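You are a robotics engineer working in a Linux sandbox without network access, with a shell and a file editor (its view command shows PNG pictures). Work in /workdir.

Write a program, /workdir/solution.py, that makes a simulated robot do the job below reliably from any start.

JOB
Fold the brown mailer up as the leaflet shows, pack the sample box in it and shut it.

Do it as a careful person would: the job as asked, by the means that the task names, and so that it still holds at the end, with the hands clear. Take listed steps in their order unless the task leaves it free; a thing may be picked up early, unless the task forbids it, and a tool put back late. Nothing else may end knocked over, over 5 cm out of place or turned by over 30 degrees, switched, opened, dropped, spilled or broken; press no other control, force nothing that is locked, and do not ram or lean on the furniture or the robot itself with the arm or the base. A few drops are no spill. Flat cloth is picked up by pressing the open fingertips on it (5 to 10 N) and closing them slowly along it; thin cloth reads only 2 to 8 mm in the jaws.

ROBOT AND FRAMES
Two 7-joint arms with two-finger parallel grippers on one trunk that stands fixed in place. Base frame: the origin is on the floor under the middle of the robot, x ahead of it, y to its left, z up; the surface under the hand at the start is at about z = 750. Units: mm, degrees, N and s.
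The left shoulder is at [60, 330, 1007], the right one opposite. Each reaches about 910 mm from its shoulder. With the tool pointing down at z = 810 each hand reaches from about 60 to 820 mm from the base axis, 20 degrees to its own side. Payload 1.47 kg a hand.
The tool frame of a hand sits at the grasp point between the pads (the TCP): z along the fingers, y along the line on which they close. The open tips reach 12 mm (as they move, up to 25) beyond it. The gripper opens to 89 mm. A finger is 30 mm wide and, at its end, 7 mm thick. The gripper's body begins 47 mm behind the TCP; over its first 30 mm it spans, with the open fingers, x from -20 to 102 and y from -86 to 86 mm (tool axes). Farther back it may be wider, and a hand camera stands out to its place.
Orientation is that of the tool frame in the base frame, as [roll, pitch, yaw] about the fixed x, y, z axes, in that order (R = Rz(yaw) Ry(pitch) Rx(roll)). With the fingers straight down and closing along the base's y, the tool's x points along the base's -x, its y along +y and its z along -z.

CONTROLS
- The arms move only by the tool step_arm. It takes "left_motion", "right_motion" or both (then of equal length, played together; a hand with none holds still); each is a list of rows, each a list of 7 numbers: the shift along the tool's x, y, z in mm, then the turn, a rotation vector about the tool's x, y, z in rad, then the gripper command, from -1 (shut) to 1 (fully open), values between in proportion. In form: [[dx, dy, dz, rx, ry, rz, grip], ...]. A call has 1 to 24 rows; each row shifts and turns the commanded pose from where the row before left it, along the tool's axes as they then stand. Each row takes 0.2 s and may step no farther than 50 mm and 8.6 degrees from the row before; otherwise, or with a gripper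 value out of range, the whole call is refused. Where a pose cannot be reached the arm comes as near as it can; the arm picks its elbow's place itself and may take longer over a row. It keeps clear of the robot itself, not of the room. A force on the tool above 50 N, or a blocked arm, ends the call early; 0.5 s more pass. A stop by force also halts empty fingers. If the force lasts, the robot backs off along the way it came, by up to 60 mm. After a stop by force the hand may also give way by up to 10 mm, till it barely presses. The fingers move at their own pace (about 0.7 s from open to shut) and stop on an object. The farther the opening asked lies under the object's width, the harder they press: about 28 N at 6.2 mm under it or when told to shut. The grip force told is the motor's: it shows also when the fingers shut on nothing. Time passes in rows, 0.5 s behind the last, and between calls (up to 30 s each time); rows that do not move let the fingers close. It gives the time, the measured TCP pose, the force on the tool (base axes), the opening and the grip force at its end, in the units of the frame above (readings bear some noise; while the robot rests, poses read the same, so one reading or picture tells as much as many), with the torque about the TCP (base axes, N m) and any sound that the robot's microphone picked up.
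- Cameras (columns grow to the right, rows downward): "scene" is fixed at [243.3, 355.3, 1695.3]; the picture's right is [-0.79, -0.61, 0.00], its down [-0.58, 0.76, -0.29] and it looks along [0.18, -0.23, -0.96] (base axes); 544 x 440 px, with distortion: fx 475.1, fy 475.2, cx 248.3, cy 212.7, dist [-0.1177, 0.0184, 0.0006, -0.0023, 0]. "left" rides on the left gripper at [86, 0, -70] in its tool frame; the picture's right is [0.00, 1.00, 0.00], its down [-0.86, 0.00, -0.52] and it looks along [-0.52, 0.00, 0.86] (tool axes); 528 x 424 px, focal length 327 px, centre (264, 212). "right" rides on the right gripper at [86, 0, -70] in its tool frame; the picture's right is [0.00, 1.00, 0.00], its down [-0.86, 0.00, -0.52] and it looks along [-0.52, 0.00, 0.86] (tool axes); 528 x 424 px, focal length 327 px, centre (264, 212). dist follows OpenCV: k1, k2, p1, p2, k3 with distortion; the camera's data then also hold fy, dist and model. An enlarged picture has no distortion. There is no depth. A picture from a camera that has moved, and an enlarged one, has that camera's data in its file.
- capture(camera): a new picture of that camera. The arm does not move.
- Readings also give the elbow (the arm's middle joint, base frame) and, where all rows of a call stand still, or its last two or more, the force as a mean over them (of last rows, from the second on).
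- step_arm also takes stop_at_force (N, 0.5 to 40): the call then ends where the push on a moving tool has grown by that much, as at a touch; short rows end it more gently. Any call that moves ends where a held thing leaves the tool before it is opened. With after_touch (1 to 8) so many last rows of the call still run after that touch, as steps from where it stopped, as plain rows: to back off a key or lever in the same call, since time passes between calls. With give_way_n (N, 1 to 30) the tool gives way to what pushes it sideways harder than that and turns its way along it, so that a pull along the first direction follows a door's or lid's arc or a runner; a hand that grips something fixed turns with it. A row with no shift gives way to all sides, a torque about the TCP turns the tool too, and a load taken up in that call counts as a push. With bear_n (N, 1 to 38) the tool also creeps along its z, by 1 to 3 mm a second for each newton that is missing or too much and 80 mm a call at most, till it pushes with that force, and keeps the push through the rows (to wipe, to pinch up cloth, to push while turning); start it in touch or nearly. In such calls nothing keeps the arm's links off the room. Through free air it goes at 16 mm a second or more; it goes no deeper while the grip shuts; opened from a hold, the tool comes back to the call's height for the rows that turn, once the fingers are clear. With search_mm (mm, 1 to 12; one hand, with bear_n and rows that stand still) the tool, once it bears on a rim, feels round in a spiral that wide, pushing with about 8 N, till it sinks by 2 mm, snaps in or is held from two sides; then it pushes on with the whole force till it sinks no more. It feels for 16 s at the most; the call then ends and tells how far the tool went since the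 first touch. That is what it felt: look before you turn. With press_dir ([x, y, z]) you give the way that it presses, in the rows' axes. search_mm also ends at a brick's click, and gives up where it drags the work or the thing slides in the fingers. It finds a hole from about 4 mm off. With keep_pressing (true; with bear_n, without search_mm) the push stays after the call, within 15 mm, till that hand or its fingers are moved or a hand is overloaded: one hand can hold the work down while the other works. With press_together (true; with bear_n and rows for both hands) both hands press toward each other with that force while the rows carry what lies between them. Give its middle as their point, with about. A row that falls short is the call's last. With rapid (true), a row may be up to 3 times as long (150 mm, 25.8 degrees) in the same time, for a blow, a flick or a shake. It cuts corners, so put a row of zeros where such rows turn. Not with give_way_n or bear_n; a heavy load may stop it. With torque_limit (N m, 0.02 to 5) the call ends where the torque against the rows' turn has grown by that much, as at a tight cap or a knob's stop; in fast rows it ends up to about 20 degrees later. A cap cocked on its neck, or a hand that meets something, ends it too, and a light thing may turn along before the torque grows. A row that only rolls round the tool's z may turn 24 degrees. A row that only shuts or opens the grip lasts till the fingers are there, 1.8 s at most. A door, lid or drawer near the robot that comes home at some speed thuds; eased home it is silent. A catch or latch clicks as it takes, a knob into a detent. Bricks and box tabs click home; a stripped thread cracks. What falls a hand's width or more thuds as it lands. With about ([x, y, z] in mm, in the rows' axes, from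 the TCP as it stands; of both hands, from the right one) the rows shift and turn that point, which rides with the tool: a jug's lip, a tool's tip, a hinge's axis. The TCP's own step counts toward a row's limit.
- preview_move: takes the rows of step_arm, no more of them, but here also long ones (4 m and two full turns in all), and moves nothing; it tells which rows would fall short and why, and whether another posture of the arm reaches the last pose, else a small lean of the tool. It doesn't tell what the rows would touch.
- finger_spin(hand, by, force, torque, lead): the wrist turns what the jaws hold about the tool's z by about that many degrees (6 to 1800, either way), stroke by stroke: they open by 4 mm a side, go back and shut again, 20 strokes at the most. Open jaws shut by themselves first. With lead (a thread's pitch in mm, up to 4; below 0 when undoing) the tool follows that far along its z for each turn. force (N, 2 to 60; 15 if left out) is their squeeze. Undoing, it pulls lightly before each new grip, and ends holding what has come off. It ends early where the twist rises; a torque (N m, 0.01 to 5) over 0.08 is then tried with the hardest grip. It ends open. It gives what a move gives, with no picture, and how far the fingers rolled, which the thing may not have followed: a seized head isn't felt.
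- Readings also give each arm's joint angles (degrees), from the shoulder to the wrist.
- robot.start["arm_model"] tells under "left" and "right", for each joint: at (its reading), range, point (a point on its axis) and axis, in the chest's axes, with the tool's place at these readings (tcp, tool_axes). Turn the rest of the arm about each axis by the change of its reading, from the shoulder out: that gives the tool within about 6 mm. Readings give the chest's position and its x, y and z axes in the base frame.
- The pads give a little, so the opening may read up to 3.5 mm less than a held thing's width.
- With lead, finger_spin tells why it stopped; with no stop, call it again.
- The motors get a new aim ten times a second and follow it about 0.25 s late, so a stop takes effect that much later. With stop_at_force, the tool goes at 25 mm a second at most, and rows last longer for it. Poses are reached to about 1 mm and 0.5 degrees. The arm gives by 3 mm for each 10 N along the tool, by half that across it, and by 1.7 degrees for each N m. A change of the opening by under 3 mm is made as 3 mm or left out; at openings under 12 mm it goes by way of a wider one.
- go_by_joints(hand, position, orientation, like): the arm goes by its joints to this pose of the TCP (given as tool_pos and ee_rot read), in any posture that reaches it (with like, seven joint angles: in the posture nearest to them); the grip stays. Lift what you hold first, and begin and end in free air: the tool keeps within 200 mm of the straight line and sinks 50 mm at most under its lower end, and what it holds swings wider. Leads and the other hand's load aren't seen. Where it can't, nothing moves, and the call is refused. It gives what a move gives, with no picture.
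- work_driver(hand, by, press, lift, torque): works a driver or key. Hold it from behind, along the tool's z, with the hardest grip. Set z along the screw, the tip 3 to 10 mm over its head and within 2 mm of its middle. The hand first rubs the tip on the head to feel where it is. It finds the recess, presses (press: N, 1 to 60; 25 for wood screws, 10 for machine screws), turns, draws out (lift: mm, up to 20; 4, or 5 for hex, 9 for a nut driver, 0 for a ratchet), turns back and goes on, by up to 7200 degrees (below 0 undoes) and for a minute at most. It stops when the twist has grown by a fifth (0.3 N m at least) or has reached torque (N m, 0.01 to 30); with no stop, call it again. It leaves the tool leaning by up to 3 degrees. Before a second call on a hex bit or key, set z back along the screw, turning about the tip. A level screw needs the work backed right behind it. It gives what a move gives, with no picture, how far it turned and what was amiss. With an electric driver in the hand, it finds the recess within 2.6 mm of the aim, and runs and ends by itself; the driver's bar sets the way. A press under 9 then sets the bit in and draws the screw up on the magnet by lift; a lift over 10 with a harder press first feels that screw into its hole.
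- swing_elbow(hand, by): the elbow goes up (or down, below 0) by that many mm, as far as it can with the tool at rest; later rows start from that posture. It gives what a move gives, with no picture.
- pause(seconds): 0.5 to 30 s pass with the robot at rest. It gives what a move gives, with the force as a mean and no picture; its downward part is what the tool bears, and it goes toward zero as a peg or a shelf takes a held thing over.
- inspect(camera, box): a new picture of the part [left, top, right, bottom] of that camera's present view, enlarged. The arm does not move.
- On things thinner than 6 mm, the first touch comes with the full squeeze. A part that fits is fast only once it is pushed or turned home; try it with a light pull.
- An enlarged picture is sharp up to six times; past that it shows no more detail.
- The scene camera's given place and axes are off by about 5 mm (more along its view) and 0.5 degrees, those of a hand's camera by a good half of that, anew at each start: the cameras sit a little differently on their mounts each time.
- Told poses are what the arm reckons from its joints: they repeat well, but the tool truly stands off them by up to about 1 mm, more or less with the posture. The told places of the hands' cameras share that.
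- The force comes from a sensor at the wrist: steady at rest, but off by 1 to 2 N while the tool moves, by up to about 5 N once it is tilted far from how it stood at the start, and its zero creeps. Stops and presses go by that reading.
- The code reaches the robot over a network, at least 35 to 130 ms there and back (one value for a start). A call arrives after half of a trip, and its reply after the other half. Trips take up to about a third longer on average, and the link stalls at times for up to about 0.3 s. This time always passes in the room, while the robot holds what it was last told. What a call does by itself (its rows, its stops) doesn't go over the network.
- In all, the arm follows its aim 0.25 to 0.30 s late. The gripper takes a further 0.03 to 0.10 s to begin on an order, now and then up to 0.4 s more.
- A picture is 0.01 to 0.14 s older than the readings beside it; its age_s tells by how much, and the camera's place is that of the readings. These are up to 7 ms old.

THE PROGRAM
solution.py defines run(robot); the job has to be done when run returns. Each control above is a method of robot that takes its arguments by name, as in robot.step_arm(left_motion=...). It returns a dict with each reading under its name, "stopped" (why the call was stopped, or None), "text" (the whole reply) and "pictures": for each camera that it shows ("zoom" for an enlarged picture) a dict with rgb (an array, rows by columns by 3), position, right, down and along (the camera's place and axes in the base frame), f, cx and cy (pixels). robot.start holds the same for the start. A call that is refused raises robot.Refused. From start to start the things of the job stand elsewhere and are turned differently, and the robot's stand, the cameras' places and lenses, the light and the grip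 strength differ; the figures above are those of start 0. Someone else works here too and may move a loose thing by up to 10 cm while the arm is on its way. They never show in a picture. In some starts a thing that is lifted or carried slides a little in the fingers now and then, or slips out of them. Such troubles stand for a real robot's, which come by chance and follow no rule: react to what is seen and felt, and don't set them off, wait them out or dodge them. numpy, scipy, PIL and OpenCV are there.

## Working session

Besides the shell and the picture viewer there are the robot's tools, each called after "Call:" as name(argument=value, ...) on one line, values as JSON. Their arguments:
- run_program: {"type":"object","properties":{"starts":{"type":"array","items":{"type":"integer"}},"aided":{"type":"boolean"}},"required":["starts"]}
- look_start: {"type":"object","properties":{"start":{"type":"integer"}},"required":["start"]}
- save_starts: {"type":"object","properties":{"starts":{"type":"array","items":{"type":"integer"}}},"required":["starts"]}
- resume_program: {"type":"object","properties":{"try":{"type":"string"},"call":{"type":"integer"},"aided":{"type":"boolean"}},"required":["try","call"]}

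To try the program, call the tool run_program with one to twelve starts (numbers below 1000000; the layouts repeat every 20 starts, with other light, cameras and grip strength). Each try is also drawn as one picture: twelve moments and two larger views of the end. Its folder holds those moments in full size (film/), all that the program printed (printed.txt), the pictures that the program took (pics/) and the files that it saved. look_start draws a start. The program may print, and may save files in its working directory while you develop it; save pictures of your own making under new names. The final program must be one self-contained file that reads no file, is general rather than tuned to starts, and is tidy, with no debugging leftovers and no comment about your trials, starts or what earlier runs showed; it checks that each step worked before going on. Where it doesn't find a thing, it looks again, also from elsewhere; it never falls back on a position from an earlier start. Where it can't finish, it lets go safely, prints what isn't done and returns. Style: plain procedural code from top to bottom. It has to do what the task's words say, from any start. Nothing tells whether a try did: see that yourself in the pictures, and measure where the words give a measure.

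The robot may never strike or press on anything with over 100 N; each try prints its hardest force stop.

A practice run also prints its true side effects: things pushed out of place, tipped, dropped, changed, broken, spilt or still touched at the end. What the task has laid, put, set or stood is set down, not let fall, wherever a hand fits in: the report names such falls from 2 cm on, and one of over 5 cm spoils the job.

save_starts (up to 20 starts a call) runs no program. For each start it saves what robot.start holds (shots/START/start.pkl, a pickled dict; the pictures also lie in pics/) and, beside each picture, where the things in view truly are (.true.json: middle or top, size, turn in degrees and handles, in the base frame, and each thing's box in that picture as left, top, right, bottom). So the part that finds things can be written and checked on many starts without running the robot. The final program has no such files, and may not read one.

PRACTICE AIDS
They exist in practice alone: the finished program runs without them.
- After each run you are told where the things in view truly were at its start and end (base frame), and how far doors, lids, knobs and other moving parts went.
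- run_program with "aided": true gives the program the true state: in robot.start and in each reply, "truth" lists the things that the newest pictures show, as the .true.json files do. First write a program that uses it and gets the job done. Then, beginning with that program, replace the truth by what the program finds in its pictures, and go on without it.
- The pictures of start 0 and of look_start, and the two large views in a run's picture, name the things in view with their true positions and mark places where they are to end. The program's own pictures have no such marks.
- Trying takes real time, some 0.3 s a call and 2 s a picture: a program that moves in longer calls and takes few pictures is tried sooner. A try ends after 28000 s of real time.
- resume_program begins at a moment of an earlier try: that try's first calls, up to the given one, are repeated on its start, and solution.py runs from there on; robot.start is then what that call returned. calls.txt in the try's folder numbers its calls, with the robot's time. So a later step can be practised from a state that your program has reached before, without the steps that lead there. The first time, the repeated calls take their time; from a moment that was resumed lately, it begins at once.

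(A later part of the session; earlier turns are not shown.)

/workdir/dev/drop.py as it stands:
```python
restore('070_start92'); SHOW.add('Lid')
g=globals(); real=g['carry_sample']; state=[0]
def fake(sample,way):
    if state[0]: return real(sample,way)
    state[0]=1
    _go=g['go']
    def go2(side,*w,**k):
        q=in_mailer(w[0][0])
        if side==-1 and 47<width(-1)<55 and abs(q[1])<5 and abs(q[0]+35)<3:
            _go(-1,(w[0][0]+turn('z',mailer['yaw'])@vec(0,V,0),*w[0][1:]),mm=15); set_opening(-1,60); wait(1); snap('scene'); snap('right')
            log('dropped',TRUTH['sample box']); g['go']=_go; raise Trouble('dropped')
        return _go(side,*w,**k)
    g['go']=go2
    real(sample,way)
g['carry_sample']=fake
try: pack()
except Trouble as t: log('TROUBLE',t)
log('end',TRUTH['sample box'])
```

Call:
resume_program(try="070_start92", call=541, aided=true)

```text
start 92: the program ran to its end; ended at 1334 s after 91 calls; force stops 0; side effects: sample box was let fall 4 cm into its place; picture: runs/073_start92/film.png
truly, at the start (base frame, mm): brown mailer middle [429.0, 165.0, 751.0], turned -119.0 degrees; sample box middle [399.0, -215.0, 763.0], turned 121.0 degrees; brown mailer inside top [432.0, 163.0, 753.0], turned -119.0 degrees; brown mailer right lid wing middle [522.0, -8.0, 751.0], turned to 0.0 degrees (shut 90.0, open 0.0); brown mailer right back ear middle [442.0, 21.0, 751.0], turned to 0.0 degrees (shut 90.0, open 0.0); brown mailer right inner wall middle [339.0, 4.0, 751.0], turned to 0.0 degrees (shut 90.0, open 0.0); brown mailer right wall top middle [354.0, 30.0, 751.0], turned to 0.0 degrees (shut 90.0, open 0.0); brown mailer right outer wall middle [368.0, 56.0, 751.0], turned to -0.0 degrees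 (shut 90.0, open 0.0); brown mailer front wall middle [356.0, 206.0, 751.0], turned to 0.0 degrees (shut 90.0, open 0.0); brown mailer lid middle [573.0, 86.0, 751.0], turned to -0.0 degrees (shut 90.0, open 0.0); brown mailer left front ear middle [415.0, 310.0, 751.0], turned to -0.0 degrees (shut 90.0, open 0.0); brown mailer left outer wall middle [489.0, 275.0, 751.0], turned to -0.0 degrees (shut 90.0, open 0.0); brown mailer back wall middle [501.0, 125.0, 751.0], turned to -0.0 degrees (shut 90.0, open 0.0); brown mailer tuck flap middle [641.0, 48.0, 751.0], turned to -0.0 degrees (shut 90.0, open 0.0); brown mailer left wall top middle [504.0, 301.0, 751.0], turned to 0.0 degrees (shut 90.0, open 0.0); brown mailer right front ear middle [299.0, 100.0, 751.0], turned to -0.0 degrees (shut 90.0, open 0.0)
truly, at the end (base frame, mm): brown mailer middle [387.0, 0.0, 751.0], turned -86.0 degrees; sample box middle [362.0, -123.0, 800.0], turned 94.0 degrees; brown mailer inside top [391.0, 1.0, 753.0], turned -86.0 degrees; brown mailer left lid wing middle [457.0, 91.0, 861.0], turned to 94.6 degrees (shut 90.0, open 0.0); brown mailer right lid wing middle [469.0, -79.0, 861.0], turned to 97.4 degrees (shut 90.0, open 0.0); brown mailer left wall top middle [380.0, 95.0, 805.0], turned to 89.6 degrees (shut 90.0, open 0.0); brown mailer right wall top middle [394.0, -95.0, 805.0], turned to 89.4 degrees (shut 90.0, open 0.0); brown mailer tuck flap middle [500.0, 8.0, 913.0], turned to 62.4 degrees (shut 90.0, open 0.0); brown mailer left outer wall middle [380.0, 99.0, 778.0], turned to 89.5 degrees (shut 90.0, open 0.0); brown mailer left inner wall middle [381.0, 91.0, 779.0], turned to 89.7 degrees (shut 90.0, open 0.0); brown mailer right outer wall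 middle [394.0, -98.0, 778.0], turned to 89.5 degrees (shut 90.0, open 0.0); brown mailer right inner wall middle [393.0, -91.0, 779.0], turned to 89.8 degrees (shut 90.0, open 0.0); brown mailer lid middle [477.0, 7.0, 848.0], turned to -36.9 degrees (shut 90.0, open 0.0); brown mailer front wall middle [331.0, -4.0, 778.0], turned to 90.0 degrees (shut 90.0, open 0.0); brown mailer back wall middle [444.0, 4.0, 778.0], turned to 89.6 degrees (shut 90.0, open 0.0)
truly, parts that move: brown mailer right lid wing turns from 90 (shut) to 0 (open) degrees: 0 at the start, 0 to 162.3 on the way, 97.4 at the end; brown mailer right back ear turns from 90 (shut) to 0 (open) degrees: 0 at the start, -61.8 to 162.1 on the way, 89.5 at the end; brown mailer right inner wall turns from 90 (shut) to 0 (open) degrees: 0 at the start, 0 to 107.7 on the way, 89.8 at the end; brown mailer right wall top turns from 90 (shut) to 0 (open) degrees: 0 at the start, -0.7 to 98.7 on the way, 89.4 at the end; brown mailer right outer wall turns from 90 (shut) to 0 (open) degrees: -0 at the start, -0 to 90.6 on the way, 89.5 at the end; brown mailer front wall turns from 90 (shut) to 0 (open) degrees: 0 at the start, 0 to 156.8 on the way, 90 at the end; brown mailer lid turns from 90 (shut) to 0 (open) degrees: -0 at the start, -63.8 to 6.8 on the way, -36.9 at the end; brown mailer left front ear turns from 90 (shut) to 0 (open) degrees: -0 at the start, -66.6 to 165.8 on the way, 89.5 at the end
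Trouble: dropped
Trouble: the sample box has gone
Trouble: the sample box has gone
Trouble: the sample box has gone
```

```bash
cd /workdir; cat $(ls -d runs/* | tail -1)/log.txt | sed 's/ d-\?[0-9]*,-\?[0-9]*,.*//' | cut -c1-230
```

```text
restored 1226.3 1226.3
1226s STEP put the sample box in
1232s samples [(232.0, array([ 404., -412.]), 90.0)]
1238s samples [(224.0, array([ 398., -416.]), 90.0)]
dropped {'name': 'sample box', 'centre': [362.0, -123.0, 800.0], 'size': [110.0, 52.0, 26.0], 'yaw': 94.0, 'tilt': 49, 'foot_top_z': [750.0, 850.0]}
1256s recover dropped
1266s look01 435 d0.6,-0.8,-0.3,-0.7 F=90/90 B=90/90 Lid=-37/-37 T=63/62 lO=90/90 lW=90/90 lI=90/90 lFE=96 lBE=94 lG=96/95 rO=89/90 rW=90/89 rI=90/90 rFE=96 rBE=95 rG=100/97
1266s samples [(280.0652618408203, array([ 380.3, -108.3]), 85.42607879638672)]
1266s STEP put the sample box in
1272s samples [(259.3690490722656, array([ 374. , -114.2]), 85.03025817871094)]
1278s samples []
1278s recover the sample box has gone
1289s look02 435 d0.5,-0.8,-0.3,-0.7 F=90/90 B=90/90 Lid=-37/-37 T=63/62 lO=90/90 lW=90/90 lI=90/90 lFE=96 lBE=94 lG=96/95 rO=89/90 rW=90/89 rI=90/90 rFE=96 rBE=95 rG=100/97
1289s samples [(277.4040069580078, array([ 379.7, -108.4]), 83.6598129272461)]
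1289s STEP put the sample box in
1294s samples [(259.20806884765625, array([ 373.4, -114.1]), 84.5596694946289)]
1301s samples []
1301s recover the sample box has gone
1311s look03 439 d0.6,-0.8,-0.3,-0.7 F=90/90 B=90/90 Lid=-37/-37 T=63/62 lO=90/90 lW=90/90 lI=90/90 lFE=96 lBE=94 lG=96/95 rO=89/90 rW=90/89 rI=90/90 rFE=96 rBE=95 rG=100/97
1311s samples [(277.4040069580078, array([ 379.7, -108.4]), 83.6598129272461)]
1311s STEP put the sample box in
1317s samples [(258.9322280883789, array([ 373.6, -114.1]), 84.80557250976562)]
1323s samples []
1323s recover the sample box has gone
1333s look04 435 d0.3,-0.6,-0.3,-0.7 F=90/90 B=90/90 Lid=-37/-37 T=63/62 lO=90/90 lW=90/90 lI=90/90 lFE=96 lBE=94 lG=96/95 rO=89/90 rW=90/89 rI=90/90 rFE=96 rBE=95 rG=100/97
1333s samples [(280.3334197998047, array([ 380. , -108.2]), 85.03025817871094)]
TROUBLE could not put the sample box in
end {'name': 'sample box', 'centre': [362.0, -123.0, 800.0], 'size': [110.0, 52.0, 26.0], 'yaw': 94.0, 'tilt': 49, 'foot_top_z': [750.0, 850.0]}
```

```bash
cd /workdir; echo "do_job(r)" | dev/mk
```

```text
(no output)
```

Call:
run_program(starts=[65,73,76,75,63,71], aided=true)

```text
start 65: the program ran to its end; ended at 1488 s after 670 calls; force stops 0; side effects: none; picture: runs/074_start65/film.png
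truly, at the start (base frame, mm): brown mailer middle [377.0, 111.0, 751.0], turned -19.0 degrees; sample box middle [356.0, -122.0, 763.0], turned -164.0 degrees; brown mailer inside top [378.0, 114.0, 753.0], turned -19.0 degrees; brown mailer tuck flap middle [455.0, 340.0, 751.0], turned to -0.0 degrees (shut 90.0, open 0.0); brown mailer lid middle [430.0, 266.0, 751.0], turned to -0.0 degrees (shut 90.0, open 0.0); brown mailer left lid wing middle [330.0, 302.0, 751.0], turned to 0.0 degrees (shut 90.0, open 0.0); brown mailer back wall middle [404.0, 189.0, 751.0], turned to -0.0 degrees (shut 90.0, open 0.0); brown mailer right lid wing middle [531.0, 234.0, 751.0], turned to 0.0 degrees (shut 90.0, open 0.0); brown mailer right front ear middle [464.0, -5.0, 751.0], turned to -0.0 degrees (shut 90.0, open 0.0); brown mailer left back ear middle [290.0, 226.0, 751.0], turned to 0.0 degrees (shut 90.0, open 0.0); brown mailer right back ear middle [517.0, 150.0, 751.0], turned to 0.0 degrees (shut 90.0, open 0.0); brown mailer right inner wall middle [551.0, 52.0, 751.0], turned to 0.0 degrees (shut 90.0, open 0.0); brown mailer right wall top middle [524.0, 61.0, 751.0], turned to 0.0 degrees (shut 90.0, open 0.0); brown mailer right outer wall middle [495.0, 71.0, 751.0], turned to -0.0 degrees (shut 90.0, open 0.0); leaflet middle [753.0, 37.0, 883.0], turned -88.0 degrees; brown mailer front wall middle [350.0, 32.0, 751.0], turned to 0.0 degrees (shut 90.0, open 0.0)
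truly, at the end (base frame, mm): brown mailer right wall top middle [388.0, -96.0, 805.0], turned to 89.0 degrees (shut 90.0, open 0.0); brown mailer left wall top middle [375.0, 95.0, 805.0], turned to 88.3 degrees (shut 90.0, open 0.0); brown mailer right lid wing middle [387.0, -85.0, 783.0], turned to 96.9 degrees (shut 90.0, open 0.0); brown mailer right outer wall middle [388.0, -99.0, 778.0], turned to 89.5 degrees (shut 90.0, open 0.0); brown mailer left outer wall middle [375.0, 98.0, 778.0], turned to 89.5 degrees (shut 90.0, open 0.0); brown mailer left lid wing middle [376.0, 84.0, 783.0], turned to 95.6 degrees (shut 90.0, open 0.0); brown mailer right inner wall middle [387.0, -92.0, 779.0], turned to 90.2 degrees (shut 90.0, open 0.0); brown mailer left inner wall middle [375.0, 91.0, 779.0], turned to 90.9 degrees (shut 90.0, open 0.0); brown mailer lid middle [382.0, 0.0, 802.0], turned to 91.2 degrees (shut 90.0, open 0.0); brown mailer front wall middle [325.0, -4.0, 778.0], turned to 89.3 degrees (shut 90.0, open 0.0); brown mailer tuck flap middle [328.0, -4.0, 777.0], turned to 88.3 degrees (shut 90.0, open 0.0); brown mailer back wall middle [437.0, 3.0, 778.0], turned to 91.2 degrees (shut 90.0, open 0.0)
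truly, parts that move: brown mailer tuck flap turns from 90 (shut) to 0 (open) degrees: -0 at the start, -0 to 113.4 on the way, 88.3 at the end; brown mailer lid turns from 90 (shut) to 0 (open) degrees: -0 at the start, -63.8 to 91.2 on the way, 91.2 at the end; brown mailer left lid wing turns from 90 (shut) to 0 (open) degrees: 0 at the start, 0 to 160.2 on the way, 95.6 at the end; brown mailer back wall turns from 90 (shut) to 0 (open) degrees: -0 at the start, -0 to 155.8 on the way, 91.2 at the end; brown mailer right lid wing turns from 90 (shut) to 0 (open) degrees: 0 at the start, 0 to 161.7 on the way, 96.9 at the end; brown mailer right front ear turns from 90 (shut) to 0 (open) degrees: -0 at the start, -65.6 to 161.1 on the way, 89.5 at the end; brown mailer left back ear turns from 90 (shut) to 0 (open) degrees: 0 at the start, -58.1 to 159.2 on the way, 89.5 at the end; brown mailer right back ear turns from 90 (shut) to 0 (open) degrees: 0 at the start, -58.1 to 162.8 on the way, 89.5 at the end
The mailer is folded, packed and shut.

start 73: the program ran to its end; ended at 1327 s after 601 calls; force stops 1, the hardest at 50 N; side effects: none; picture: runs/074_start73/film.png
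truly, at the start (base frame, mm): brown mailer middle [385.0, 144.0, 751.0], turned -17.0 degrees; sample box middle [545.0, -68.0, 763.0], turned -155.0 degrees; brown mailer inside top [386.0, 148.0, 753.0], turned -17.0 degrees; brown mailer right front ear middle [476.0, 31.0, 751.0], turned to -0.0 degrees (shut 90.0, open 0.0); brown mailer front wall middle [361.0, 64.0, 751.0], turned to 0.0 degrees (shut 90.0, open 0.0); brown mailer right outer wall middle [504.0, 108.0, 751.0], turned to -0.0 degrees (shut 90.0, open 0.0); brown mailer right wall top middle [533.0, 99.0, 751.0], turned to 0.0 degrees (shut 90.0, open 0.0); brown mailer right inner wall middle [561.0, 91.0, 751.0], turned to 0.0 degrees (shut 90.0, open 0.0); brown mailer tuck flap middle [454.0, 376.0, 751.0], turned to -0.0 degrees (shut 90.0, open 0.0); brown mailer left lid wing middle [331.0, 333.0, 751.0], turned to 0.0 degrees (shut 90.0, open 0.0); brown mailer left front ear middle [247.0, 100.0, 751.0], turned to -0.0 degrees (shut 90.0, open 0.0); brown mailer right back ear middle [523.0, 188.0, 751.0], turned to 0.0 degrees (shut 90.0, open 0.0)
truly, at the end (base frame, mm): brown mailer middle [236.0, 280.0, 751.0], turned -100.0 degrees; sample box middle [400.0, -407.0, 763.0], turned -90.0 degrees; brown mailer inside top [240.0, 279.0, 753.0], turned -100.0 degrees; brown mailer right lid wing middle [290.0, 162.0, 859.0], turned to -1.1 degrees (shut 90.0, open 0.0); brown mailer tuck flap middle [320.0, 265.0, 935.0], turned to -0.0 degrees (shut 90.0, open 0.0); brown mailer left lid wing middle [327.0, 372.0, 859.0], turned to -0.6 degrees (shut 90.0, open 0.0); brown mailer left inner wall middle [255.0, 390.0, 811.0], turned to 83.9 degrees (shut 90.0, open 0.0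); brown mailer left wall top middle [259.0, 412.0, 795.0], turned to 17.8 degrees (shut 90.0, open 0.0); brown mailer lid middle [308.0, 267.0, 858.0], turned to -0.5 degrees (shut 90.0, open 0.0); brown mailer right back ear middle [278.0, 151.0, 776.0], turned to -8.5 degrees (shut 90.0, open 0.0); brown mailer left front ear middle [221.0, 379.0, 776.0], turned to 89.7 degrees (shut 90.0, open 0.0); brown mailer left outer wall middle [255.0, 394.0, 772.0], turned to 49.6 degrees (shut 90.0, open 0.0); brown mailer right front ear middle [189.0, 191.0, 776.0], turned to 89.2 degrees (shut 90.0, open 0.0); brown mailer right inner wall middle [204.0, 98.0, 753.0], turned to 1.0 degrees (shut 90.0, open 0.0); brown mailer left back ear middle [287.0, 368.0, 780.0], turned to 87.4 degrees (shut 90.0, open 0.0); brown mailer right wall top middle [209.0, 127.0, 752.0], turned to 0.9 degrees (shut 90.0, open 0.0)
truly, parts that move: brown mailer right front ear turns from 90 (shut) to 0 (open) degrees: -0 at the start, -58.9 to 162.5 on the way, 89.2 at the end; brown mailer front wall turns from 90 (shut) to 0 (open) degrees: 0 at the start, 0 to 154.9 on the way, 91.4 at the end; brown mailer right outer wall turns from 90 (shut) to 0 (open) degrees: -0 at the start, -10.7 to 2.1 on the way, 0.1 at the end; brown mailer right wall top turns from 90 (shut) to 0 (open) degrees: 0 at the start, -0.8 to 1.1 on the way, 0.9 at the end; brown mailer right inner wall turns from 90 (shut) to 0 (open) degrees: 0 at the start, 0 to 1.2 on the way, 1 at the end; brown mailer tuck flap turns from 90 (shut) to 0 (open) degrees: -0 at the start, -0 to -0 on the way, -0 at the end; brown mailer left lid wing turns from 90 (shut) to 0 (open) degrees: 0 at the start, -0.9 to 15.4 on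 the way, -0.6 at the end; brown mailer left front ear turns from 90 (shut) to 0 (open) degrees: -0 at the start, -58.9 to 162 on the way, 89.7 at the end
Trouble: the left hand cannot reach its work
Trouble: the right hand cannot reach its pose
Trouble: the right hand cannot reach its pose
Trouble: the left hand cannot reach its work
Trouble: the right hand cannot reach its pose
Trouble: the right hand cannot reach its pose
Trouble: could not lock the left side
Not done: lock the sides, fold the wings and the tuck flap, pack the sample box, shut the mailer

start 76: the program ran to its end; ended at 1528 s after 683 calls; force stops 0; side effects: none; picture: runs/074_start76/film.png
truly, at the start (base frame, mm): brown mailer middle [513.0, 147.0, 751.0], turned 154.0 degrees; sample box middle [508.0, -210.0, 763.0], turned 102.0 degrees; brown mailer inside top [511.0, 143.0, 753.0], turned 154.0 degrees; brown mailer tuck flap middle [405.0, -70.0, 751.0], turned to -0.0 degrees (shut 90.0, open 0.0); brown mailer lid middle [440.0, 0.0, 751.0], turned to -0.0 degrees (shut 90.0, open 0.0); brown mailer right back ear middle [369.0, 127.0, 751.0], turned to 0.0 degrees (shut 90.0, open 0.0); brown mailer right wall top middle [374.0, 216.0, 751.0], turned to 0.0 degrees (shut 90.0, open 0.0); brown mailer right outer wall middle [401.0, 202.0, 751.0], turned to -0.0 degrees (shut 90.0, open 0.0); brown mailer right inner wall middle [348.0, 229.0, 751.0], turned to 0.0 degrees (shut 90.0, open 0.0); brown mailer right lid wing middle [344.0, 45.0, 751.0], turned to 0.0 degrees (shut 90.0, open 0.0); brown mailer left lid wing middle [535.0, -49.0, 751.0], turned to 0.0 degrees (shut 90.0, open 0.0); brown mailer right front ear middle [442.0, 273.0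, 751.0], turned to -0.0 degrees (shut 90.0, open 0.0); brown mailer back wall middle [476.0, 72.0, 751.0], turned to -0.0 degrees (shut 90.0, open 0.0); brown mailer left back ear middle [584.0, 21.0, 751.0], turned to 0.0 degrees (shut 90.0, open 0.0); brown mailer front wall middle [550.0, 221.0, 751.0], turned to 0.0 degrees (shut 90.0, open 0.0); brown mailer left outer wall middle [625.0, 91.0, 751.0], turned to -0.0 degrees (shut 90.0, open 0.0)
truly, at the end (base frame, mm): brown mailer left wall top middle [439.0, 94.0, 805.0], turned to 87.7 degrees (shut 90.0, open 0.0); brown mailer right wall top middle [435.0, -96.0, 805.0], turned to 87.0 degrees (shut 90.0, open 0.0); brown mailer left lid wing middle [439.0, 84.0, 783.0], turned to 96.2 degrees (shut 90.0, open 0.0); brown mailer left outer wall middle [439.0, 98.0, 778.0], turned to 89.5 degrees (shut 90.0, open 0.0); brown mailer right outer wall middle [435.0, -99.0, 778.0], turned to 89.5 degrees (shut 90.0, open 0.0); brown mailer right lid wing middle [436.0, -86.0, 783.0], turned to 96.4 degrees (shut 90.0, open 0.0); brown mailer left inner wall middle [439.0, 90.0, 779.0], turned to 91.5 degrees (shut 90.0, open 0.0); brown mailer right inner wall middle [435.0, -92.0, 779.0], turned to 92.3 degrees (shut 90.0, open 0.0); brown mailer lid middle [438.0, -1.0, 802.0], turned to 91.3 degrees (shut 90.0, open 0.0); brown mailer front wall middle [381.0, 0.0, 778.0], turned to 89.3 degrees (shut 90.0, open 0.0); brown mailer tuck flap middle [384.0, 0.0, 777.0], turned to 88.2 degrees (shut 90.0, open 0.0); brown mailer back wall middle [493.0, -2.0, 778.0], turned to 91.2 degrees (shut 90.0, open 0.0)
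truly, parts that move: brown mailer tuck flap turns from 90 (shut) to 0 (open) degrees: -0 at the start, -0 to 113.4 on the way, 88.2 at the end; brown mailer lid turns from 90 (shut) to 0 (open) degrees: -0 at the start, -63.3 to 91.3 on the way, 91.3 at the end; brown mailer right back ear turns from 90 (shut) to 0 (open) degrees: 0 at the start, -59.5 to 160.4 on the way, 89.5 at the end; brown mailer right wall top turns from 90 (shut) to 0 (open) degrees: 0 at the start, -0.8 to 98.9 on the way, 87 at the end; brown mailer right outer wall turns from 90 (shut) to 0 (open) degrees: -0 at the start, -0 to 90.7 on the way, 89.5 at the end; brown mailer right inner wall turns from 90 (shut) to 0 (open) degrees: 0 at the start, 0 to 107.6 on the way, 92.3 at the end; brown mailer right lid wing turns from 90 (shut) to 0 (open) degrees: 0 at the start, 0 to 161.8 on the way, 96.4 at the end; brown mailer left lid wing turns from 90 (shut) to 0 (open) degrees: 0 at the start, 0 to 161.1 on the way, 96.2 at the end
The mailer is folded, packed and shut.

start 75: the program ran to its end; ended at 1490 s after 678 calls; force stops 0; side effects: none; picture: runs/074_start75/film.png
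truly, at the start (base frame, mm): brown mailer middle [548.0, 136.0, 751.0], turned -35.0 degrees; sample box middle [529.0, -91.0, 763.0], turned -50.0 degrees; brown mailer inside top [550.0, 139.0, 753.0], turned -35.0 degrees; brown mailer left inner wall middle [396.0, 241.0, 751.0], turned to 0.0 degrees (shut 90.0, open 0.0); brown mailer left wall top middle [420.0, 224.0, 751.0], turned to 0.0 degrees (shut 90.0, open 0.0); brown mailer left outer wall middle [445.0, 207.0, 751.0], turned to -0.0 degrees (shut 90.0, open 0.0); brown mailer left back ear middle [496.0, 271.0, 751.0], turned to 0.0 degrees (shut 90.0, open 0.0); brown mailer left front ear middle [403.0, 137.0, 751.0], turned to -0.0 degrees (shut 90.0, open 0.0); brown mailer front wall middle [501.0, 68.0, 751.0], turned to 0.0 degrees (shut 90.0, open 0.0); brown mailer right front ear middle [600.0, 1.0, 751.0], turned to -0.0 degrees (shut 90.0, open 0.0); brown mailer left lid wing middle [555.0, 333.0, 751.0], turned to 0.0 degrees (shut 90.0, open 0.0); brown mailer back wall middle [595.0, 204.0, 751.0], turned to -0.0 degrees (shut 90.0, open 0.0); brown mailer lid middle [641.0, 271.0, 751.0], turned to -0.0 degrees (shut 90.0, open 0.0); brown mailer right outer wall middle [651.0, 65.0, 751.0], turned to -0.0 degrees (shut 90.0, open 0.0); brown mailer right wall top middle [675.0, 48.0, 751.0], turned to 0.0 degrees (shut 90.0, open 0.0)
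truly, at the end (base frame, mm): brown mailer left wall top middle [439.0, 95.0, 805.0], turned to 89.5 degrees (shut 90.0, open 0.0); brown mailer right wall top middle [445.0, -96.0, 805.0], turned to 87.8 degrees (shut 90.0, open 0.0); brown mailer left outer wall middle [439.0, 98.0, 778.0], turned to 89.5 degrees (shut 90.0, open 0.0); brown mailer left lid wing middle [439.0, 85.0, 783.0], turned to 95.4 degrees (shut 90.0, open 0.0); brown mailer right outer wall middle [445.0, -99.0, 778.0], turned to 89.5 degrees (shut 90.0, open 0.0); brown mailer right lid wing middle [445.0, -85.0, 783.0], turned to 96.9 degrees (shut 90.0, open 0.0); brown mailer left inner wall middle [439.0, 91.0, 779.0], turned to 89.8 degrees (shut 90.0, open 0.0); brown mailer right inner wall middle [445.0, -92.0, 779.0], turned to 91.5 degrees (shut 90.0, open 0.0); brown mailer lid middle [443.0, 0.0, 802.0], turned to 91.3 degrees (shut 90.0, open 0.0); brown mailer front wall middle [385.0, -2.0, 778.0], turned to 89.3 degrees (shut 90.0, open 0.0); brown mailer tuck flap middle [388.0, -2.0, 777.0], turned to 88.2 degrees (shut 90.0, open 0.0); brown mailer back wall middle [498.0, 1.0, 778.0], turned to 91.2 degrees (shut 90.0, open 0.0)
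truly, parts that move: brown mailer left inner wall turns from 90 (shut) to 0 (open) degrees: 0 at the start, 0 to 103.7 on the way, 89.8 at the end; brown mailer left wall top turns from 90 (shut) to 0 (open) degrees: 0 at the start, -0.8 to 98.5 on the way, 89.5 at the end; brown mailer left outer wall turns from 90 (shut) to 0 (open) degrees: -0 at the start, -0 to 90.6 on the way, 89.5 at the end; brown mailer left back ear turns from 90 (shut) to 0 (open) degrees: 0 at the start, -62.9 to 160.5 on the way, 89.5 at the end; brown mailer left front ear turns from 90 (shut) to 0 (open) degrees: -0 at the start, -58.5 to 163.8 on the way, 89.5 at the end; brown mailer front wall turns from 90 (shut) to 0 (open) degrees: 0 at the start, 0 to 154.8 on the way, 89.3 at the end; brown mailer right front ear turns from 90 (shut) to 0 (open) degrees: -0 at the start, -58.5 to 163.1 on the way, 89.5 at the end; brown mailer left lid wing turns from 90 (shut) to 0 (open) degrees: 0 at the start, 0 to 159.8 on the way, 95.4 at the end
The mailer is folded, packed and shut.

start 63: the program ran to its end; ended at 1383 s after 618 calls; force stops 0; side effects: none; picture: runs/074_start63/film.png
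truly, at the start (base frame, mm): brown mailer middle [466.0, 36.0, 751.0], turned -64.0 degrees; sample box middle [401.0, -293.0, 763.0], turned -13.0 degrees; brown mailer inside top [469.0, 37.0, 753.0], turned -64.0 degrees; brown mailer left outer wall middle [411.0, 148.0, 751.0], turned to -0.0 degrees (shut 90.0, open 0.0); brown mailer left wall top middle [398.0, 175.0, 751.0], turned to 0.0 degrees (shut 90.0, open 0.0); brown mailer left back ear middle [487.0, 179.0, 751.0], turned to 0.0 degrees (shut 90.0, open 0.0); brown mailer left inner wall middle [386.0, 202.0, 751.0], turned to 0.0 degrees (shut 90.0, open 0.0); brown mailer left front ear middle [340.0, 108.0, 751.0], turned to -0.0 degrees (shut 90.0, open 0.0); brown mailer back wall middle [541.0, 72.0, 751.0], turned to -0.0 degrees (shut 90.0, open 0.0); brown mailer left lid wing middle [569.0, 203.0, 751.0], turned to 0.0 degrees (shut 90.0, open 0.0); brown mailer front wall middle [391.0, 0.0, 751.0], turned to 0.0 degrees (shut 90.0, open 0.0); brown mailer lid middle [614.0, 107.0, 751.0], turned to -0.0 degrees (shut 90.0, open 0.0); brown mailer tuck flap middle [684.0, 141.0, 751.0], turned to -0.0 degrees (shut 90.0, open 0.0); brown mailer right back ear middle [591.0, -37.0, 751.0], turned to 0.0 degrees (shut 90.0, open 0.0); brown mailer right outer wall middle [520.0, -77.0, 751.0], turned to -0.0 degrees (shut 90.0, open 0.0); brown mailer right front ear middle [444.0, -107.0, 751.0], turned to -0.0 degrees (shut 90.0, open 0.0)
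truly, at the end (base frame, mm): brown mailer left wall top middle [438.0, 95.0, 805.0], turned to 88.9 degrees (shut 90.0, open 0.0); brown mailer right wall top middle [435.0, -95.0, 805.0], turned to 87.0 degrees (shut 90.0, open 0.0); brown mailer left lid wing middle [438.0, 85.0, 783.0], turned to 96.2 degrees (shut 90.0, open 0.0); brown mailer left outer wall middle [438.0, 99.0, 778.0], turned to 89.5 degrees (shut 90.0, open 0.0); brown mailer right outer wall middle [435.0, -98.0, 778.0], turned to 89.5 degrees (shut 90.0, open 0.0); brown mailer right lid wing middle [435.0, -85.0, 783.0], turned to 95.6 degrees (shut 90.0, open 0.0); brown mailer left inner wall middle [438.0, 91.0, 779.0], turned to 90.3 degrees (shut 90.0, open 0.0); brown mailer right inner wall middle [435.0, -91.0, 779.0], turned to 92.2 degrees (shut 90.0, open 0.0); brown mailer lid middle [437.0, 0.0, 802.0], turned to 91.3 degrees (shut 90.0, open 0.0); brown mailer front wall middle [380.0, 1.0, 778.0], turned to 89.3 degrees (shut 90.0, open 0.0); brown mailer tuck flap middle [383.0, 1.0, 777.0], turned to 88.2 degrees (shut 90.0, open 0.0); brown mailer back wall middle [493.0, -1.0, 778.0], turned to 91.1 degrees (shut 90.0, open 0.0)
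truly, parts that move: brown mailer left outer wall turns from 90 (shut) to 0 (open) degrees: -0 at the start, -0 to 90.6 on the way, 89.5 at the end; brown mailer left wall top turns from 90 (shut) to 0 (open) degrees: 0 at the start, -0.7 to 98.6 on the way, 88.9 at the end; brown mailer left back ear turns from 90 (shut) to 0 (open) degrees: 0 at the start, -64.4 to 161.1 on the way, 89.5 at the end; brown mailer left inner wall turns from 90 (shut) to 0 (open) degrees: 0 at the start, 0 to 108.8 on the way, 90.3 at the end; brown mailer left front ear turns from 90 (shut) to 0 (open) degrees: -0 at the start, -57.1 to 162.6 on the way, 89.5 at the end; brown mailer back wall turns from 90 (shut) to 0 (open) degrees: -0 at the start, -0 to 157.8 on the way, 91.1 at the end; brown mailer left lid wing turns from 90 (shut) to 0 (open) degrees: 0 at the start, 0 to 162.3 on the way, 96.2 at the end; brown mailer front wall turns from 90 (shut) to 0 (open) degrees: 0 at the start, 0 to 154.3 on the way, 89.3 at the end
The mailer is folded, packed and shut.

start 71: the program ran to its end; ended at 1478 s after 650 calls; force stops 0; side effects: none; picture: runs/074_start71/film.png
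truly, at the start (base frame, mm): brown mailer middle [417.0, 338.0, 751.0], turned -115.0 degrees; sample box middle [350.0, -27.0, 763.0], turned 16.0 degrees; brown mailer inside top [420.0, 337.0, 753.0], turned -115.0 degrees; brown mailer left front ear middle [393.0, 481.0, 751.0], turned to -0.0 degrees (shut 90.0, open 0.0); brown mailer left outer wall middle [470.0, 452.0, 751.0], turned to -0.0 degrees (shut 90.0, open 0.0); brown mailer left wall top middle [482.0, 479.0, 751.0], turned to 0.0 degrees (shut 90.0, open 0.0); brown mailer left inner wall middle [495.0, 505.0, 751.0], turned to 0.0 degrees (shut 90.0, open 0.0); brown mailer front wall middle [342.0, 373.0, 751.0], turned to 0.0 degrees (shut 90.0, open 0.0); brown mailer right lid wing middle [522.0, 172.0, 751.0], turned to 0.0 degrees (shut 90.0, open 0.0); brown mailer left back ear middle [541.0, 412.0, 751.0], turned to 0.0 degrees (shut 90.0, open 0.0); brown mailer right back ear middle [440.0, 195.0, 751.0], turned to 0.0 degrees (shut 90.0, open 0.0); brown mailer right inner wall middle [339.0, 171.0, 751.0], turned to 0.0 degrees (shut 90.0, open 0.0); brown mailer right wall top middle [351.0, 198.0, 751.0], turned to 0.0 degrees (shut 90.0, open 0.0); brown mailer back wall middle [492.0, 303.0, 751.0], turned to -0.0 degrees (shut 90.0, open 0.0); brown mailer right outer wall middle [364.0, 225.0, 751.0], turned to -0.0 degrees (shut 90.0, open 0.0); brown mailer right front ear middle [292.0, 265.0, 751.0], turned to -0.0 degrees (shut 90.0, open 0.0)
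truly, at the end (base frame, mm): brown mailer middle [429.0, 1.0, 751.0], turned -89.0 degrees; brown mailer left wall top middle [427.0, 96.0, 805.0], turned to 86.3 degrees (shut 90.0, open 0.0); brown mailer right wall top middle [431.0, -94.0, 805.0], turned to 88.0 degrees (shut 90.0, open 0.0); brown mailer left outer wall middle [427.0, 99.0, 778.0], turned to 89.5 degrees (shut 90.0, open 0.0); brown mailer left lid wing middle [427.0, 85.0, 783.0], turned to 97.6 degrees (shut 90.0, open 0.0); brown mailer left inner wall middle [427.0, 92.0, 779.0], turned to 92.9 degrees (shut 90.0, open 0.0); brown mailer right outer wall middle [431.0, -98.0, 778.0], turned to 89.5 degrees (shut 90.0, open 0.0); brown mailer right lid wing middle [430.0, -84.0, 783.0], turned to 97.8 degrees (shut 90.0, open 0.0); brown mailer right inner wall middle [430.0, -91.0, 779.0], turned to 91.2 degrees (shut 90.0, open 0.0); brown mailer lid middle [429.0, 1.0, 802.0], turned to 91.2 degrees (shut 90.0, open 0.0); brown mailer front wall middle [372.0, 0.0, 778.0], turned to 89.3 degrees (shut 90.0, open 0.0); brown mailer tuck flap middle [375.0, 0.0, 777.0], turned to 88.3 degrees (shut 90.0, open 0.0); brown mailer back wall middle [485.0, 2.0, 778.0], turned to 91.2 degrees (shut 90.0, open 0.0)
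truly, parts that move: brown mailer left front ear turns from 90 (shut) to 0 (open) degrees: -0 at the start, -56.9 to 159.1 on the way, 89.5 at the end; brown mailer left outer wall turns from 90 (shut) to 0 (open) degrees: -0 at the start, -0 to 90.5 on the way, 89.5 at the end; brown mailer left wall top turns from 90 (shut) to 0 (open) degrees: 0 at the start, -0.7 to 98.5 on the way, 86.3 at the end; brown mailer left inner wall turns from 90 (shut) to 0 (open) degrees: 0 at the start, 0 to 108.8 on the way, 92.9 at the end; brown mailer front wall turns from 90 (shut) to 0 (open) degrees: 0 at the start, 0 to 154.2 on the way, 89.3 at the end; brown mailer right lid wing turns from 90 (shut) to 0 (open) degrees: 0 at the start, 0 to 163.4 on the way, 97.8 at the end; brown mailer left back ear turns from 90 (shut) to 0 (open) degrees: 0 at the start, -60.3 to 162.7 on the way, 89.5 at the end; brown mailer right back ear turns from 90 (shut) to 0 (open) degrees: 0 at the start, -60.3 to 161.1 on the way, 89.5 at the end
The mailer is folded, packed and shut.
```

```bash
cd /workdir; dev/sum; grep -h " plan " runs/074_*/log.txt | cut -c1-70
```

```text
== runs/074_start63 strokes 1; repeats: 
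1368s Lid=92/91 T=90 
== runs/074_start65 strokes 2; repeats: 
1472s Lid=85/91 T=88 
== runs/074_start71 strokes 1; repeats: 
1462s Lid=84/91 T=90 
== runs/074_start73 strokes 2; repeats:  4 lock the left side;
  ! stopped in row 7 (right hand): the force on the tool passed its limit at 50 N
1190s recover the left hand cannot reach its work
  ! ['right hand out of reach, approached as far as the arm can: row 1 (row 1: the arm would meet the other arm; short by 19.0 mm 
1206s recover the right hand cannot reach its pose
  ! ['right hand out of reach, approached as far as the arm can: row 1 (row 1: the arm would meet the other arm; short by 4.0 mm a
1296s recover the left hand cannot reach its work
  ! ['right hand out of reach, approached as far as the arm can: row 1 (row 1: the arm would meet the other arm; short by 19.0 mm 
1312s recover the right hand cannot reach its pose
  ! ['right hand out of reach, approached as far as the arm can: row 1 (row 1: the arm would meet the other arm; short by 4.0 mm a
1327s recover could not lock the left side
1327s 
== runs/074_start75 strokes 2; repeats: 
1475s Lid=86/91 T=89 
== runs/074_start76 strokes 2; repeats: 
1512s Lid=86/91 T=87 
58s plan 296.0 740.0 432.0 477.0 [466.1  35.   25.7] d0,1,0,0||L-0.1,-
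123s plan 296.0 740.0 432.0 477.0 [432.3  -1.    0.1] d1,1,-0,-0||L-0.
65s plan 196.0 660.0 374.0 411.0 [380.  111.5  71.4] d-1,3,0,-0||
133s plan 196.0 660.0 374.0 411.0 [374.  -22.5  35. ] d-2,1,0,0||
200s plan 196.0 660.0 374.0 411.0 [374.9   1.   -0. ] d-3,-1,-1,0||
67s plan 248.0 788.0 420 465 [416.1 339.5 -25. ] d1,-1,0,-0||
151s plan 248.0 828.0 420 465 [421.5   0.    0.3] d-0,-0,1,-0||
65s plan 196.0 664.0 378.0 419.0 [386.9 146.7  73. ] d-3,1,0,0||
139s plan 196.0 660.0 374.0 415.0 [381.5 -26.2  35.1] d1,2,1,-0||
206s plan 196.0 660.0 374.0 415.0 [377.2  -2.    0. ] d-0,2,-0,-0||
58s plan 300.0 772.0 436.0 481.0 [549.4 136.6  55.1] d-1,1,0,-0||
135s plan 300.0 772.0 436.0 481.0 [443.3 -24.7  35. ] d-0,-1,1,0||
200s plan 300.0 772.0 436.0 481.0 [435.2   1.5  -0. ] d2,-1,-0,0||
56s plan 296.0 748.0 432.0 475.0 [ 512.8  148.1 -116.4] d1,1,0,0||
135s plan 296.0 748.0 432.0 477.0 [441.1  28.7 -35.5] d-1,-0,1,1||
201s plan 296.0 748.0 432.0 477.0 [431.6   0.2  -0.4] d0,-0,1,0||
```

```bash
cd /workdir; sed -n '/fold the left ears/,$p' runs/074_start73/log.txt | cut -c1-215 | head -50; dev/at 074_start73
```

```text
588s STEP fold the left ears in d-0,0,1,0|lFE=-33 lBE=-32 rFE=-33 rBE=-32|R-0.2,0.8,-0.1
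626s ear in d-0,0,1,0|F=90 B=89 lFE=-33 lBE=162 rFE=-33 rBE=-32|L-1.0,0.3,0.5 R-0.7,0.6,26.3
659s ear in d-0,0,1,0|F=89 B=88 lFE=162 lBE=96 rFE=-33 rBE=-32|R-0.6,0.3,26.1
688s look10 465 d-0.2,-0.3,0.6,0.3 F=87 B=88 lFE=96/97 lBE=93/96 rFE=-29/-33 rBE=-31
688s STEP fold the right ears in d-0,-0,1,0|lFE=97 lBE=96 rFE=-33|
726s ear in d-0,-0,1,0|F=89 B=85 lFE=97 lBE=96 rFE=-32 rBE=160|L0.4,-1.1,23.1 R-0.6,-0.1,-0.7
758s ear in d-0,-0,1,0|F=90 B=85 lFE=97 lBE=96 rFE=162 rBE=95|L0.2,-0.8,23.4
786s look11 456 d-0.3,0.1,0.6,0.2 F=87 B=85 lFE=96/97 lBE=93/96 rFE=96/97 rBE=96/95
786s STEP set the walls upright d-0,0,1,0|lFE=97 lBE=96 rFE=97 rBE=95|
814s nudge d-0,0,1,0|F=92 B=85 lFE=97 lBE=96 rFE=97 rBE=95|L-1.1,0.2,24.0 R-2.0,0.8,-0.6
826s nudge d-0,0,1,0|F=92 B=88 lFE=97 lBE=96 rFE=97 rBE=95|L-2.6,1.0,28.0 R-0.2,0.5,-0.6
842s look12 465 d-0.3,0.1,0.6,0.2 F=90 B=88 lFE=96/97 lBE=93/96 rFE=96/97 rBE=96/95
842s STEP lock the left side d-0,0,1,0|lFE=97 lBE=96 rFE=97 rBE=95|
873s push -0.5 d-0,0,-0,0|F=92 B=88 lFE=97 lBE=96 rFE=97 rBE=95|L-0.1,9.0,4.0 R-1.6,-1.1,25.5
876s under d-0,0,-0,0|F=92 B=88 lO=1 lW=2 lI=2 lFE=97 lBE=96 rFE=97 rBE=95|L0.5,8.5,1.0 R-1.6,-1.3,25.6
  ! stopped in row 3 (left hand): the held thing left the tool; the commanded pose is now the measured one
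899s prefold d1,0,-0,0|F=92 B=88 lO=90 lW=70 lI=36 lFE=97 lBE=96 rFE=97 rBE=95|L-0.2,1.2,3.6 R-1.5,-0.9,25.4
  ! stopped in row 10 (left hand): the held thing left the tool; the commanded pose is now the measured one
927s raised d1,0,-0,0|F=92 B=88 lO=51 lW=43 lI=17 lFE=97 lBE=96 rFE=97 rBE=95|R-1.0,-0.9,25.3
944s rolled 47.7 d1,0,-0,0|F=92 B=92 lO=84 lI=127 lFE=96 lBE=102 rFE=97 rBE=95|L-2.0,2.9,20.0 R-0.7,-0.6,24.9
  ! stopped in row 7 (right hand): the force on the tool passed its limit at 50 N (the readings are from after the stop); the commanded pose is now the measured one
960s pinched 9.3 d-0,-1,3,0|F=92 B=90 lO=91 lW=56 lI=123 lFE=90 lBE=90 rFE=97 rBE=95|L-0.6,-0.2,0.6 R-0.0,0.5,-0.7
964s pushed d-0,-1,-0,0|F=92 B=90 lO=90 lW=60 lI=120 lFE=90 lBE=90 rFE=97 rBE=95|L-6.5,9.9,28.3 R-0.1,0.6,-0.7
966s open d-0,1,-0,0|F=92 B=90 lO=89 lW=44 lI=117 lFE=90 lBE=90 rFE=96 rBE=95|L-0.6,-0.8,1.1 R-0.1,0.6,-0.6
973s top d-9,-2,18,0 tilt18|F=92 B=89 lO=90 lW=59 lI=121 lFE=90 lBE=90 rFE=96 rBE=95|L-5.0,2.2,10.6 R-0.1,0.7,-0.6
987s look13 387 d-0.2,-1.4,-0.4,-0.0 F=90/92 B=79/80 lO=35/45 lW=63/-4 lI=22/84 lFE=96/89 lBE=93/88 rFE=96/96 rBE=96
987s STEP lock the left side d-0,-1,-0,-0|F=92 B=80 lO=45 lW=-4 lI=84 lFE=89 lBE=88 rI=1 rFE=96 rG=-1|R-0.1,0.8,-0.7
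1023s push -0.3 d-0,-0,-0,-0|F=92 B=80 lO=45 lW=-4 lI=84 lFE=89 lBE=88 rW=1 rFE=96 rBE=-6 rG=-1|L-0.6,-0.0,0.6 R-0.9,-0.5,21.4
1026s under d-0,-0,-0,-0|F=92 B=80 lO=45 lW=-4 lI=84 lFE=89 lBE=88 rW=1 rFE=96 rBE=-6 rG=-1|R-0.9,-0.5,21.4
1042s prefold d-0,-0,-0,-0|F=92 B=80 lO=52 lW=4 lI=84 lFE=89 lBE=88 rW=1 rFE=96 rBE=-6|R-0.8,-0.2,21.2
1062s raised d-0,-0,-0,-0|F=92 B=80 lO=42 lW=1 lI=79 lFE=89 lBE=88 rW=1 rFE=95 rBE=-6|R-0.6,-0.2,21.2
1079s rolled 30.3 d-0,-0,-0,-0|F=92 B=80 lO=90 lW=27 lI=126 lFE=91 lBE=90 rW=1 rFE=95 rBE=-6|L-0.6,-1.7,1.0 R-0.7,0.2,21.1
1087s pinched 9.3 d-0,-0,1,-0|F=92 B=81 lO=90 lW=57 lI=122 lFE=90 lBE=90 rFE=95 rG=-1|R-0.1,0.9,-0.8
1091s pushed d-0,-0,-0,-0|F=92 B=82 lO=90 lW=60 lI=119 lFE=90 lBE=90 rFE=95 rBE=-6 rG=-1|L-8.4,6.7,31.6 R-0.1,0.9,-0.8
1093s open d-0,4,-0,-0|F=92 B=82 lO=89 lW=43 lI=116 lFE=90 lBE=89 rFE=95 rBE=-6 rG=-1|L-0.4,-0.8,0.8 R-0.1,0.9,-0.8
1101s top d-9,-1,18,-0 tilt18|F=92 B=82 lO=90 lW=59 lI=120 lFE=90 lBE=90 rFE=95 rG=-1|L-5.8,1.1,10.0 R-0.1,0.8,-0.8
1115s look14 230 d-0.7,-1.2,-0.4,-0.2 F=90/92 B=81/81 lO=51/50 lW=11/17 lI=88/84 lFE=96/90 lBE=93/87 rFE=96/95 rBE=96/-9
1115s STEP lock the left side d-1,-1,-0,-0|F=92 B=81 lO=50 lW=17 lI=84 lFE=90 lBE=87 rFE=95 rBE=-9 rG=-1|R-0.1,0.7,-0.6
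1150s push -0.2 d-1,-1,-0,-0|F=92 B=81 lO=50 lW=17 lI=84 lFE=90 lBE=87 rW=1 rFE=95 rBE=-9 rG=-1|L-0.5,-0.1,0.9 R-0.8,-0.1,21.1
1153s under d-1,-1,-0,-0|F=92 B=81 lO=50 lW=17 lI=84 lFE=90 lBE=87 rW=1 rFE=95 rBE=-9 rG=-1|L-0.5,-0.1,0.6 R-0.7,-0.1,21.1
1169s prefold d-1,-1,-0,-0|F=92 B=81 lO=50 lW=18 lI=84 lFE=90 lBE=87 rW=1 rFE=95 rBE=-9|R-0.8,0.0,21.1
1190s raised d0,-1,-0,-0|F=92 B=81 lO=50 lW=18 lI=84 lFE=90 lBE=87 rFE=95 rBE=-9|L-0.4,0.1,0.7 R-0.7,0.0,21.1
1190s recover the left hand cannot reach its work d0,-1,-0,-0|F=92 B=81 lO=50 lW=18 lI=84 lFE=90 lBE=87 rFE=95 rBE=-9|L-0.4,0.1,0.7 R-0.7,0.0,21.1
  ! ['right hand out of reach, approached as far as the arm can: row 1 (row 1: the arm would meet the other arm; short by 19.0 mm and 0.0 degrees)']
1206s recover the right hand cannot reach its pose d0,-1,-0,-0|F=92 B=81 lI=84 lFE=90 lBE=87 rI=1 rFE=91 rBE=-9 rG=-1|R-0.2,0.8,-1.0
  ! ['right hand out of reach, approached as far as the arm can: row 1 (row 1: the arm would meet the other arm; short by 4.0 mm and 0.0 degrees)']
1221s look15 290 d0.1,-0.2,-0.4,-0.0 F=90 B=81 lO=46/50 lW=27/18 lI=77/84 lFE=96/90 lBE=93/87 rFE=96/91 rBE=96/-9
1221s STEP lock the left side d0,-0,-0,-0|lO=50 lW=18 lI=84 lFE=90 lBE=87 rI=1 rFE=91 rBE=-9 rG=-1|R-0.5,0.7,-0.7
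1256s push -0.2 d0,-0,-0,-0|F=91 B=81 lO=50 lW=18 lI=84 lFE=90 lBE=87 rFE=91 rBE=-9 rG=-1|L-0.7,-0.3,0.6 R-0.2,-0.9,22.0
1259s under d0,-0,-0,-0|F=91 B=81 lO=50 lW=18 lI=84 lFE=90 lBE=87 rFE=91 rBE=-9 rG=-1|L-0.7,-0.4,0.7 R-0.1,-0.9,22.0
/workdir/runs/074_start73 01:44 02:81 03:113 05:173 06:196 07:210 08:248 09:279 10:318 11:355 12:386 13:454 14:507 15:553 16:599
```

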